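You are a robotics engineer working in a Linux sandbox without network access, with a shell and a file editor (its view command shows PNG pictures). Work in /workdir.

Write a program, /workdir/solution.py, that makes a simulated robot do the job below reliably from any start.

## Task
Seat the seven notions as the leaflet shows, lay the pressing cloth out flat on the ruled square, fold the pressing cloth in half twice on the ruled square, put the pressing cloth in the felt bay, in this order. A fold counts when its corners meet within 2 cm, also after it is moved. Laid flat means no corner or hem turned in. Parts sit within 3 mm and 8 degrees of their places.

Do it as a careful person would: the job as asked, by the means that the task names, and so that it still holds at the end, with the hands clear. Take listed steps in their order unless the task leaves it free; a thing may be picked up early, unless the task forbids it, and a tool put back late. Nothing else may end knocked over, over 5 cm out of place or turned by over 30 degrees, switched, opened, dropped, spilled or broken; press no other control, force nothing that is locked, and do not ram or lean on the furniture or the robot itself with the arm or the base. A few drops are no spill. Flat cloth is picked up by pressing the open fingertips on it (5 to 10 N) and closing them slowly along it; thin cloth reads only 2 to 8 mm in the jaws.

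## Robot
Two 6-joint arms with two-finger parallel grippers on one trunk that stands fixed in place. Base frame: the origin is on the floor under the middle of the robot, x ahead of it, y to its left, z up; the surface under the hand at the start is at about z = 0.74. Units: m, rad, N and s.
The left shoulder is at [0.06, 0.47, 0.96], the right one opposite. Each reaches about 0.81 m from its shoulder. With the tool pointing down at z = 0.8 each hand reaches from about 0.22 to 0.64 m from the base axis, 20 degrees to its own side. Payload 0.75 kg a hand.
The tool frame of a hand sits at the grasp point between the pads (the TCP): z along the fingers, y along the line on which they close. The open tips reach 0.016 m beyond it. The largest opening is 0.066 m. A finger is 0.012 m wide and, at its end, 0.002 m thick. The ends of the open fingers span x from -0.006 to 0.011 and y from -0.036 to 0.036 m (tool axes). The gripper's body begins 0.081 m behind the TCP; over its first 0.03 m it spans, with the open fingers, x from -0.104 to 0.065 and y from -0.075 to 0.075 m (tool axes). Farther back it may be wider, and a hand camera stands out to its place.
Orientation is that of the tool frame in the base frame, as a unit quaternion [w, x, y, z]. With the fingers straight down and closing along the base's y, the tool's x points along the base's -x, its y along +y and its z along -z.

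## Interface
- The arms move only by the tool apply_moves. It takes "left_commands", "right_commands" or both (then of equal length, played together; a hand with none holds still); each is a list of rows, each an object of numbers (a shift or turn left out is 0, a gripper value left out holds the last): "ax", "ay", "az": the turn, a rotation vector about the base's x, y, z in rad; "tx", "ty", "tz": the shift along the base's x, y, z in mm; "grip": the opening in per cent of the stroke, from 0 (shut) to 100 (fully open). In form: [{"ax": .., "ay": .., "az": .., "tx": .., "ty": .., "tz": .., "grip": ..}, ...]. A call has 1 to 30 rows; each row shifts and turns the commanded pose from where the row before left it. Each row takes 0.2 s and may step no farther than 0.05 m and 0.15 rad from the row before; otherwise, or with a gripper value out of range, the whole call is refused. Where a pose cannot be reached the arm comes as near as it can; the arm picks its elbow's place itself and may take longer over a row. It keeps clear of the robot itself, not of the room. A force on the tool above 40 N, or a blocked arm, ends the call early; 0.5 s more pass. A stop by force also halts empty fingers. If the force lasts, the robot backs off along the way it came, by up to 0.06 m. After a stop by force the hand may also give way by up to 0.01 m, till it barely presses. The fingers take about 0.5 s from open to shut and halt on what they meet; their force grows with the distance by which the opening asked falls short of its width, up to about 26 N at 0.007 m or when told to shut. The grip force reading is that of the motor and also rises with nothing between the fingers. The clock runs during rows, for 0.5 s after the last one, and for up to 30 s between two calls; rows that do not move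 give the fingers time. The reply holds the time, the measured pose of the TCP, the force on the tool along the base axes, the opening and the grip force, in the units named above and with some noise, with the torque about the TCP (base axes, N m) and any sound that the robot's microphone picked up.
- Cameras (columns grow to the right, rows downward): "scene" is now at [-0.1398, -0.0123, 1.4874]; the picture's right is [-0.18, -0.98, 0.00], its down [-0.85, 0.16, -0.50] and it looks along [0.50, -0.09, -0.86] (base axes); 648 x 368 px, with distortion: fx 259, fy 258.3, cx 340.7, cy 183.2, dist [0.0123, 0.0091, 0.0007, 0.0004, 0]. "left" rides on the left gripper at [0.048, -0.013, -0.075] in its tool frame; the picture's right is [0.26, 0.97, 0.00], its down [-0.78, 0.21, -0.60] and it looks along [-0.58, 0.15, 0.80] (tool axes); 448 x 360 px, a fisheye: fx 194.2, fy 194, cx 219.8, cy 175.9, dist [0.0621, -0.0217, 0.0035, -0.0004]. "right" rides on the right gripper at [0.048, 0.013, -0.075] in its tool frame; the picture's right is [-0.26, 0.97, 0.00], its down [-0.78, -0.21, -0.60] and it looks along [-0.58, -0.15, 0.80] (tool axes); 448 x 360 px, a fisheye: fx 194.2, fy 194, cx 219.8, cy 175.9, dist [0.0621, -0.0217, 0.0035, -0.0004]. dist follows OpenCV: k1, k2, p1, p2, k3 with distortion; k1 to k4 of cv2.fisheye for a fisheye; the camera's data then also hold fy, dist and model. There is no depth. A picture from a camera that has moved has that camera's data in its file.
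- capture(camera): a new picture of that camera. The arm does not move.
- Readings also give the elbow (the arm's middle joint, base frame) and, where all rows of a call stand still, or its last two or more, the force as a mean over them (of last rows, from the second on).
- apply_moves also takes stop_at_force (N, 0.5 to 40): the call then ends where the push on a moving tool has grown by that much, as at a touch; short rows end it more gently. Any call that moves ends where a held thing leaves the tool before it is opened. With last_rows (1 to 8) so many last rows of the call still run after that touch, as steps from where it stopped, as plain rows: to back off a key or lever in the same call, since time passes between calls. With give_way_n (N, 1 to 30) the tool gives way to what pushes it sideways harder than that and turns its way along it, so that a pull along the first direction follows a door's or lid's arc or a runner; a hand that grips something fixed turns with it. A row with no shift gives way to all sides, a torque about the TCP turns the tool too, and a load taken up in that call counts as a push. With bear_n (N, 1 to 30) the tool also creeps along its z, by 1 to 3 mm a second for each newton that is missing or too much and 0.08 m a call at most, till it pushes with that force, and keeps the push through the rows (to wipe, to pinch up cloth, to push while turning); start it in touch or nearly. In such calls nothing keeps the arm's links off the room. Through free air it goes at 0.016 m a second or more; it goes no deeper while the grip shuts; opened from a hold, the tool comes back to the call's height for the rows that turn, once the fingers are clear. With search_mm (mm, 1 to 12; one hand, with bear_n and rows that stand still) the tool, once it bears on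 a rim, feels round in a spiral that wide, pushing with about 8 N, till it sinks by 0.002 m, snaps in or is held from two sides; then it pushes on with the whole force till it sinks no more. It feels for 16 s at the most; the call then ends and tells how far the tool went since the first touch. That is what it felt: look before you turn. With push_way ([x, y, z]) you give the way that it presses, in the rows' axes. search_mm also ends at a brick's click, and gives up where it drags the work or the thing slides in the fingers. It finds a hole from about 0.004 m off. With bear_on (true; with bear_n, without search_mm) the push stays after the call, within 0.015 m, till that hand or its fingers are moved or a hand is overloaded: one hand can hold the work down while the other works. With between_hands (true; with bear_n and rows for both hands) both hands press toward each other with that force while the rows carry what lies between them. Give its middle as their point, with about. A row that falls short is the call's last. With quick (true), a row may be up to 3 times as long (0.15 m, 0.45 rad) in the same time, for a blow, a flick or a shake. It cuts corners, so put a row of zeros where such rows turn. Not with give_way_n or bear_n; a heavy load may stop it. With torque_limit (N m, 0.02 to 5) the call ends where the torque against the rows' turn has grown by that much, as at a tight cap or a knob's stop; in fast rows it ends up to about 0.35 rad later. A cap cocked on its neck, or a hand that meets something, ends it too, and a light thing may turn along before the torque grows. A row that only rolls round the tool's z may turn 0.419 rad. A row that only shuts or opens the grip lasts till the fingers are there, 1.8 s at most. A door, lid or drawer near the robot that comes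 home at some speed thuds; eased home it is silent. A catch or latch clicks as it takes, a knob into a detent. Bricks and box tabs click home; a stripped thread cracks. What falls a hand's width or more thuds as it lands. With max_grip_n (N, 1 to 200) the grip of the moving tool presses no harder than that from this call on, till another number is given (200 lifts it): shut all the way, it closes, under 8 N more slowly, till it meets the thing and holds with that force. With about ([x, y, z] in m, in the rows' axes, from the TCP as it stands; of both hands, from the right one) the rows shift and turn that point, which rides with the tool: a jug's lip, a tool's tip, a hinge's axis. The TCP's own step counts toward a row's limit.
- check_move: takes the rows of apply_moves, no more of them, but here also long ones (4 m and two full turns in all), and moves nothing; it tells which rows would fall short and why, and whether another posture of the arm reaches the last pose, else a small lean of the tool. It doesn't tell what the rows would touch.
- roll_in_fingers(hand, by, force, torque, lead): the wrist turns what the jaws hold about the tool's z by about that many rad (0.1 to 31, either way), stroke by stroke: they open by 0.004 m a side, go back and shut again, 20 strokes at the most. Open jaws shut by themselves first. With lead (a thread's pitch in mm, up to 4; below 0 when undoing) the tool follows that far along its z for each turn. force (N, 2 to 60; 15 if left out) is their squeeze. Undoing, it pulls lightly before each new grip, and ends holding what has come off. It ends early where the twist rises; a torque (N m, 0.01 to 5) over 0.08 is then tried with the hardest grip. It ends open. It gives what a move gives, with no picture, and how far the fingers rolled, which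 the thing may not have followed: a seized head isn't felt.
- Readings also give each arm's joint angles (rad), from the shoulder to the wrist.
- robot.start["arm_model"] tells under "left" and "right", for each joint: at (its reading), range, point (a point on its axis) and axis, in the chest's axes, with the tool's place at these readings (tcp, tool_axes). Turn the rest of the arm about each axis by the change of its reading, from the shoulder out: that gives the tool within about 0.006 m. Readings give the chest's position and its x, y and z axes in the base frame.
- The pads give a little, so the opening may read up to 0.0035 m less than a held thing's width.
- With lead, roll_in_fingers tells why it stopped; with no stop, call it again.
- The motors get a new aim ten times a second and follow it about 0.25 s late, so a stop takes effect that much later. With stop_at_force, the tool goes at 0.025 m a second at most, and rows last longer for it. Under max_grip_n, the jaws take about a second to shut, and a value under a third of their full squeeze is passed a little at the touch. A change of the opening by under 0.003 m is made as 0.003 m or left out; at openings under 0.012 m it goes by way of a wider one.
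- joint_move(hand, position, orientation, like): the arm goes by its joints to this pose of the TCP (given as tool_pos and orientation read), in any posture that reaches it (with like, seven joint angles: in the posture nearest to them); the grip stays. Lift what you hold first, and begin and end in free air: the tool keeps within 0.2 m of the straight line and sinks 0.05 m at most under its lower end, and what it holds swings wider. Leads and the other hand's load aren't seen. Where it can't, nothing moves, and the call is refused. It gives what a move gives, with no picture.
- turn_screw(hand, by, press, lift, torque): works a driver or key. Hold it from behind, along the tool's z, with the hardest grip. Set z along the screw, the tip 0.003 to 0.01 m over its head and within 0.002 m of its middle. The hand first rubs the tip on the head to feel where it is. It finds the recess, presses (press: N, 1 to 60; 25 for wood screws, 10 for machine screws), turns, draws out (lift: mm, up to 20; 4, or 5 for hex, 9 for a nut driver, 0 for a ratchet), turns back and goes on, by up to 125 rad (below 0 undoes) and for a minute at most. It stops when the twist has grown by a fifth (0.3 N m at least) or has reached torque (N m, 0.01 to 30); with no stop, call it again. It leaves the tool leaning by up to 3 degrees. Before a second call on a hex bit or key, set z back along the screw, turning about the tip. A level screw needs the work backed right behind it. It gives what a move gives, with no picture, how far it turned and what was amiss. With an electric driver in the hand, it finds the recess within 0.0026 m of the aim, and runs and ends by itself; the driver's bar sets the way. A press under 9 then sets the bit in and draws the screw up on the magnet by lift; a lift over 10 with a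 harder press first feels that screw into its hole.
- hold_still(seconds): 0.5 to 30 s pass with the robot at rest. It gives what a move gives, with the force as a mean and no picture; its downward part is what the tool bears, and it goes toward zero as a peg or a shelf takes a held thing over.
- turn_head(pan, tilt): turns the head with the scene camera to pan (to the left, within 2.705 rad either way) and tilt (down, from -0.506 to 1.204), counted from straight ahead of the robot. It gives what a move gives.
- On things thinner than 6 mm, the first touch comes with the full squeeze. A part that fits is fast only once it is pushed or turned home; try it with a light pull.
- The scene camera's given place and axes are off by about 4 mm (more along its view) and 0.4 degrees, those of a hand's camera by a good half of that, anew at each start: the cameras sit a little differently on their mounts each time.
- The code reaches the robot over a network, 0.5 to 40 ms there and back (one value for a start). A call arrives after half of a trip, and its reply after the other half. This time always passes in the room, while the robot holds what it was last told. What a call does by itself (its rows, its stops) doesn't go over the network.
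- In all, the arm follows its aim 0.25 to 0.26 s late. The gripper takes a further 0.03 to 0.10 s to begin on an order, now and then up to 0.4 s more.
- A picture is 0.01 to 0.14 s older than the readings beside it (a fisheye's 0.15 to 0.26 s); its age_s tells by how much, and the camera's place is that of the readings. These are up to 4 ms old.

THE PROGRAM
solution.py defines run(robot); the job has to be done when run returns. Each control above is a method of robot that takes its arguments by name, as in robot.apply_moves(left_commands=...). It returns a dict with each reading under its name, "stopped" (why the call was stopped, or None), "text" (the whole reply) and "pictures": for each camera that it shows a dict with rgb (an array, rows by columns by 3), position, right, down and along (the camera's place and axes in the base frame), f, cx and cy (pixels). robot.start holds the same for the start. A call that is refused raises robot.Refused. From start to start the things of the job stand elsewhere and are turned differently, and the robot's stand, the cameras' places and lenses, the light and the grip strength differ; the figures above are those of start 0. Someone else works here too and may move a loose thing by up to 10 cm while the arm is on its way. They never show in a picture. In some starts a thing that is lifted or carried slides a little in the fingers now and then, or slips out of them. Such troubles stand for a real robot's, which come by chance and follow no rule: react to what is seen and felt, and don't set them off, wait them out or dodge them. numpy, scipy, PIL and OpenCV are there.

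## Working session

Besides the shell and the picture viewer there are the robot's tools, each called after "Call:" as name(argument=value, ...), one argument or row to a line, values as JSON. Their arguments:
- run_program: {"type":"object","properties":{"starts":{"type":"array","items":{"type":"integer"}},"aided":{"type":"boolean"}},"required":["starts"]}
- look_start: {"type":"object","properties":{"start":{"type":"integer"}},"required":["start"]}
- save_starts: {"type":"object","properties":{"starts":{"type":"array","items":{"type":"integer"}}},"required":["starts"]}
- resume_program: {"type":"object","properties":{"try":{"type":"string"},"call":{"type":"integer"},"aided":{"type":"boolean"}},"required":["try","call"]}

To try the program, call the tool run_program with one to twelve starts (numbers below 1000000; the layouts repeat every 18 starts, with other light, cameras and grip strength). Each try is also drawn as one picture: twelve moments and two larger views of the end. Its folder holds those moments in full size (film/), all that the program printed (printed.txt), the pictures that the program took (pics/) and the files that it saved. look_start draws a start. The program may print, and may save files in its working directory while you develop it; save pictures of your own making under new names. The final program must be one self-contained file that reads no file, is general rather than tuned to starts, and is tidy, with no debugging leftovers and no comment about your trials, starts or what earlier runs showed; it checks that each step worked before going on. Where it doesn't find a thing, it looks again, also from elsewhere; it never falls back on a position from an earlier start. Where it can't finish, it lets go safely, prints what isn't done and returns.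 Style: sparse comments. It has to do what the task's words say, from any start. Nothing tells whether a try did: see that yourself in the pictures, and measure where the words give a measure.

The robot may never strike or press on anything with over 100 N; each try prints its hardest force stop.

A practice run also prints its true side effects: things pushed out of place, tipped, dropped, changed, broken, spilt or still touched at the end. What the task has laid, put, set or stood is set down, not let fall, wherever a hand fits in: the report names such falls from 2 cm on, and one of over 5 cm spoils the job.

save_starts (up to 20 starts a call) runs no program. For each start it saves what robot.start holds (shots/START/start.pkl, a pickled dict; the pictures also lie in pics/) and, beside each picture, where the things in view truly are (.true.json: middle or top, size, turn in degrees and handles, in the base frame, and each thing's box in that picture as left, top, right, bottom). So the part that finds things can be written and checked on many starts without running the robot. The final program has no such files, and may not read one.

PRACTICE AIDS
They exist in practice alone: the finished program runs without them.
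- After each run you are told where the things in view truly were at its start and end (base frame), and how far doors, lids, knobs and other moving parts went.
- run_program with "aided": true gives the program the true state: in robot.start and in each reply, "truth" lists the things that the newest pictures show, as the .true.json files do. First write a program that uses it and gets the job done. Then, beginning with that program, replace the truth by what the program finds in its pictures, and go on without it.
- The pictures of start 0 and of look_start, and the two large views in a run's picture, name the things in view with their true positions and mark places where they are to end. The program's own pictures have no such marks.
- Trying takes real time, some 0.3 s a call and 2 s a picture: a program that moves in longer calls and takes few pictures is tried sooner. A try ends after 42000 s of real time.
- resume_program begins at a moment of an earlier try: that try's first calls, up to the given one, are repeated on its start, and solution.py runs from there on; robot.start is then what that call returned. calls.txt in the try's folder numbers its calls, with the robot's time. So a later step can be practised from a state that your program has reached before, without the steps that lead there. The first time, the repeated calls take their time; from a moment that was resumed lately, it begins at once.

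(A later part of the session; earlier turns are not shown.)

View /workdir/view/a.png

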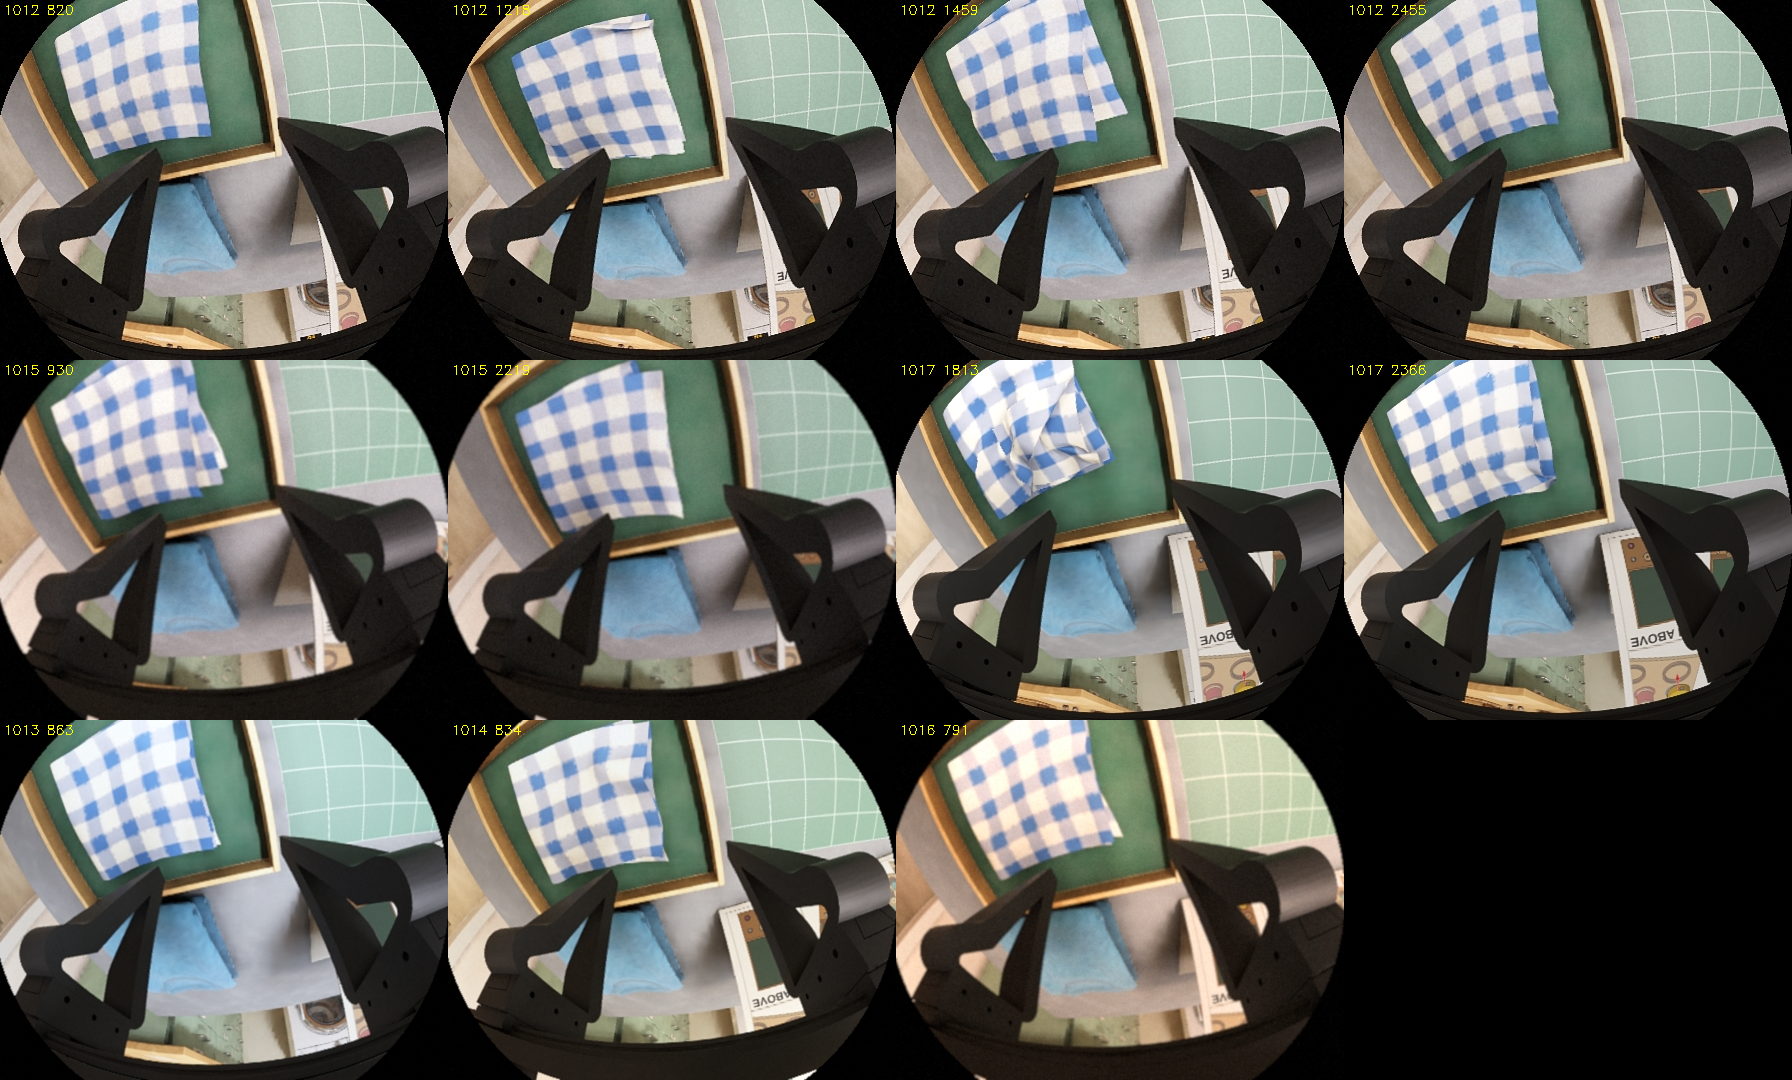

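```bash
cd /workdir && python3 - <<'E'
from sub import sub
sub('J','TIME_LIMIT = 4200','TIME_LIMIT = 14400')
sub('J','def reshape(rig, cloth, step, before, after):','def reshape(rig, cloth, step, before, after, leeway=1):')
sub('J','        if lies_as(cloth, after):\n','        if lies_as(cloth, after, leeway):\n')
sub('J','second_fold, TURNED_STRIP, QUARTER)','second_fold, TURNED_STRIP, QUARTER, 1.3)')
E
python3 build.py && diff solution_234.py solution.py; cat > q3.py <<'E'
from cv import *
import solution as S
run='234_start1017'; rig=rig_of(run); P=dict(pics(run,'scene'))
maps=iter([ClothMap(scene_of(rig,P[n]),rig.mat) for n in (715,738,748,791)])
S.survey=lambda rig: next(maps)
S.first_fold=S.turn_strip=S.second_fold=lambda rig,cloth: True
print('quarter recognised:', S.fold(rig,next(maps)) is not None)
E
python3 q3.py; grep -n "append\|deque\|\[-[0-9]*:\]" src/b_robot.py src/c_mat.py; grep -n "^import\|^from\|#" solution.py
```

```text
2594c2594
< TIME_LIMIT = 4200
---
> TIME_LIMIT = 14400
2604c2604
< def reshape(rig, cloth, step, before, after):
---
> def reshape(rig, cloth, step, before, after, leeway=1):
2612c2612
<         if lies_as(cloth, after):
---
>         if lies_as(cloth, after, leeway):
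2620c2620
<     return reshape(rig, cloth, second_fold, TURNED_STRIP, QUARTER)
---
>     return reshape(rig, cloth, second_fold, TURNED_STRIP, QUARTER, 1.3)
quarter recognised: True
src/b_robot.py:83:            axes.append(R @ axis)
src/b_robot.py:84:            pivots.append(R @ pivot + t)
src/b_robot.py:152:            rows.append(dict(zip(("tx", "ty", "tz", "ax", "ay", "az"), map(float, step * [1e3, 1e3, 1e3, 1, 1, 1]))))
src/b_robot.py:216:            legs.append(size)
src/b_robot.py:303:            curves.append(segment(*ends[::-side], count))
src/c_mat.py:85:            for x in sorted(starts, key=rating)[-8:]]
2:import contextlib
3:import copy
4:import itertools
5:import re
7:import cv2
8:import numpy as np
9:from scipy import ndimage
10:from scipy.spatial.transform import Rotation
266:# Joint zeros, sag of shoulder and elbow, tool offset, base offset and base yaw.
1291:# Places and yaws from the middle of the ruled square.
```

```bash
cd /workdir && python3 - <<'E'
import numpy as np, itertools
C={1012:[[0.577,-0.404,0.751],[0.577,-0.4,0.749],[0.584,-0.402,0.76],[0.563,-0.414,0.75]],
1013:[[0.547,-0.344,0.752],[0.542,-0.346,0.749],[0.55,-0.352,0.753],[0.549,-0.349,0.752]],
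1014:[[0.552,-0.345,0.752],[0.55,-0.352,0.749],[0.543,-0.348,0.761],[0.55,-0.347,0.754]],
1016:[[0.531,-0.442,0.757],[0.529,-0.452,0.749],[0.534,-0.452,0.754],[0.537,-0.456,0.753]],
1017:[[0.535,-0.396,0.749],[0.531,-0.401,0.748],[0.531,-0.392,0.751],[0.531,-0.391,0.763]]}
for k,c in C.items(): print(k, round(1e3*max(np.linalg.norm(np.subtract(a,b)) for a,b in itertools.combinations(c,2)),1))
E
python3 cv.py 234_start1013:0-9999,234_start1014:0-9999,234_start1016:0-9999 10 180; cp view/a.png view/ok.png; python3 nv2.py 234_start1015:20-672 16; python3 -c "
from PIL import Image
i=Image.open('/workdir/view/a.png'); print(i.size); i.resize((i.width*5//9,i.height*5//9),Image.LANCZOS).save('/workdir/view/n1015.png')"
```

```text
1012 26.2
1013 10.8
1014 14.5
1016 15.7
1017 18.0
(3584, 1440)
```

View /workdir/view/ok.png

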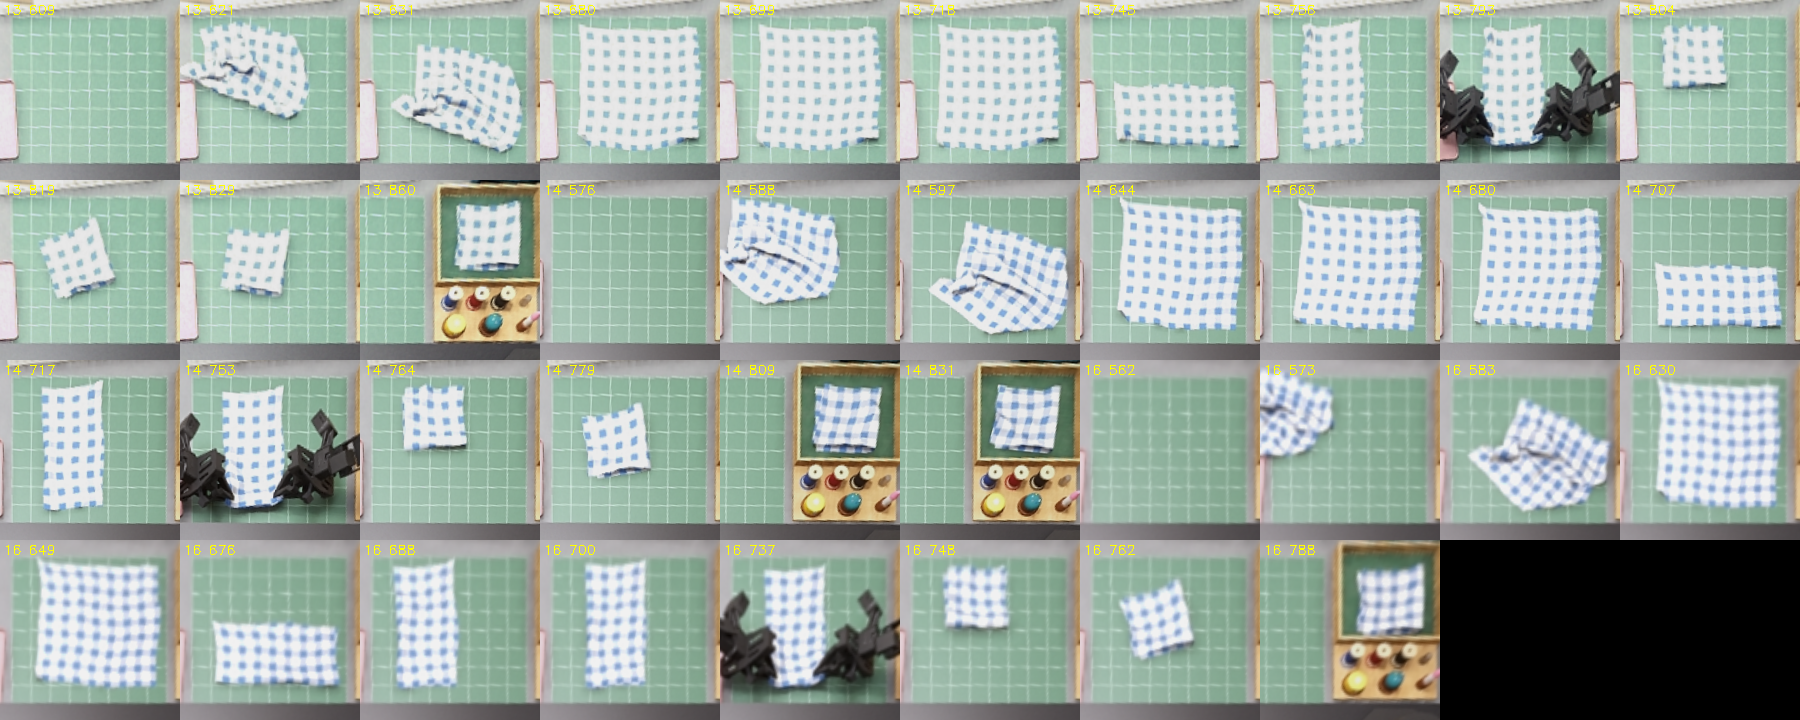

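View /workdir/view/n1015.png

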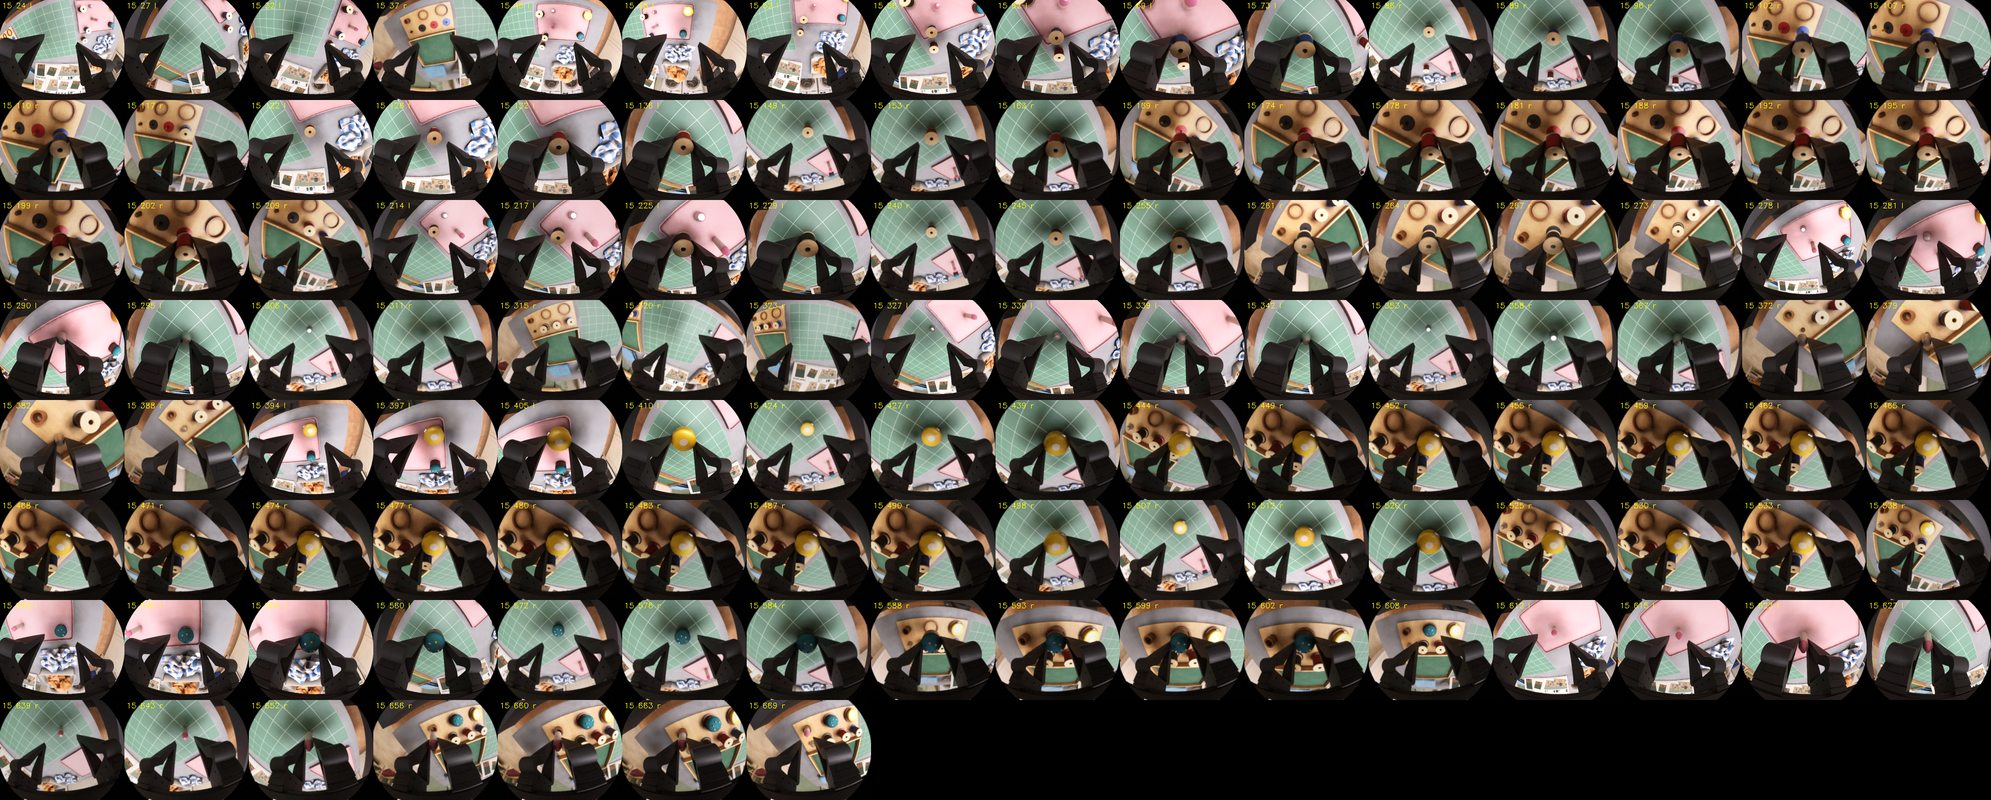

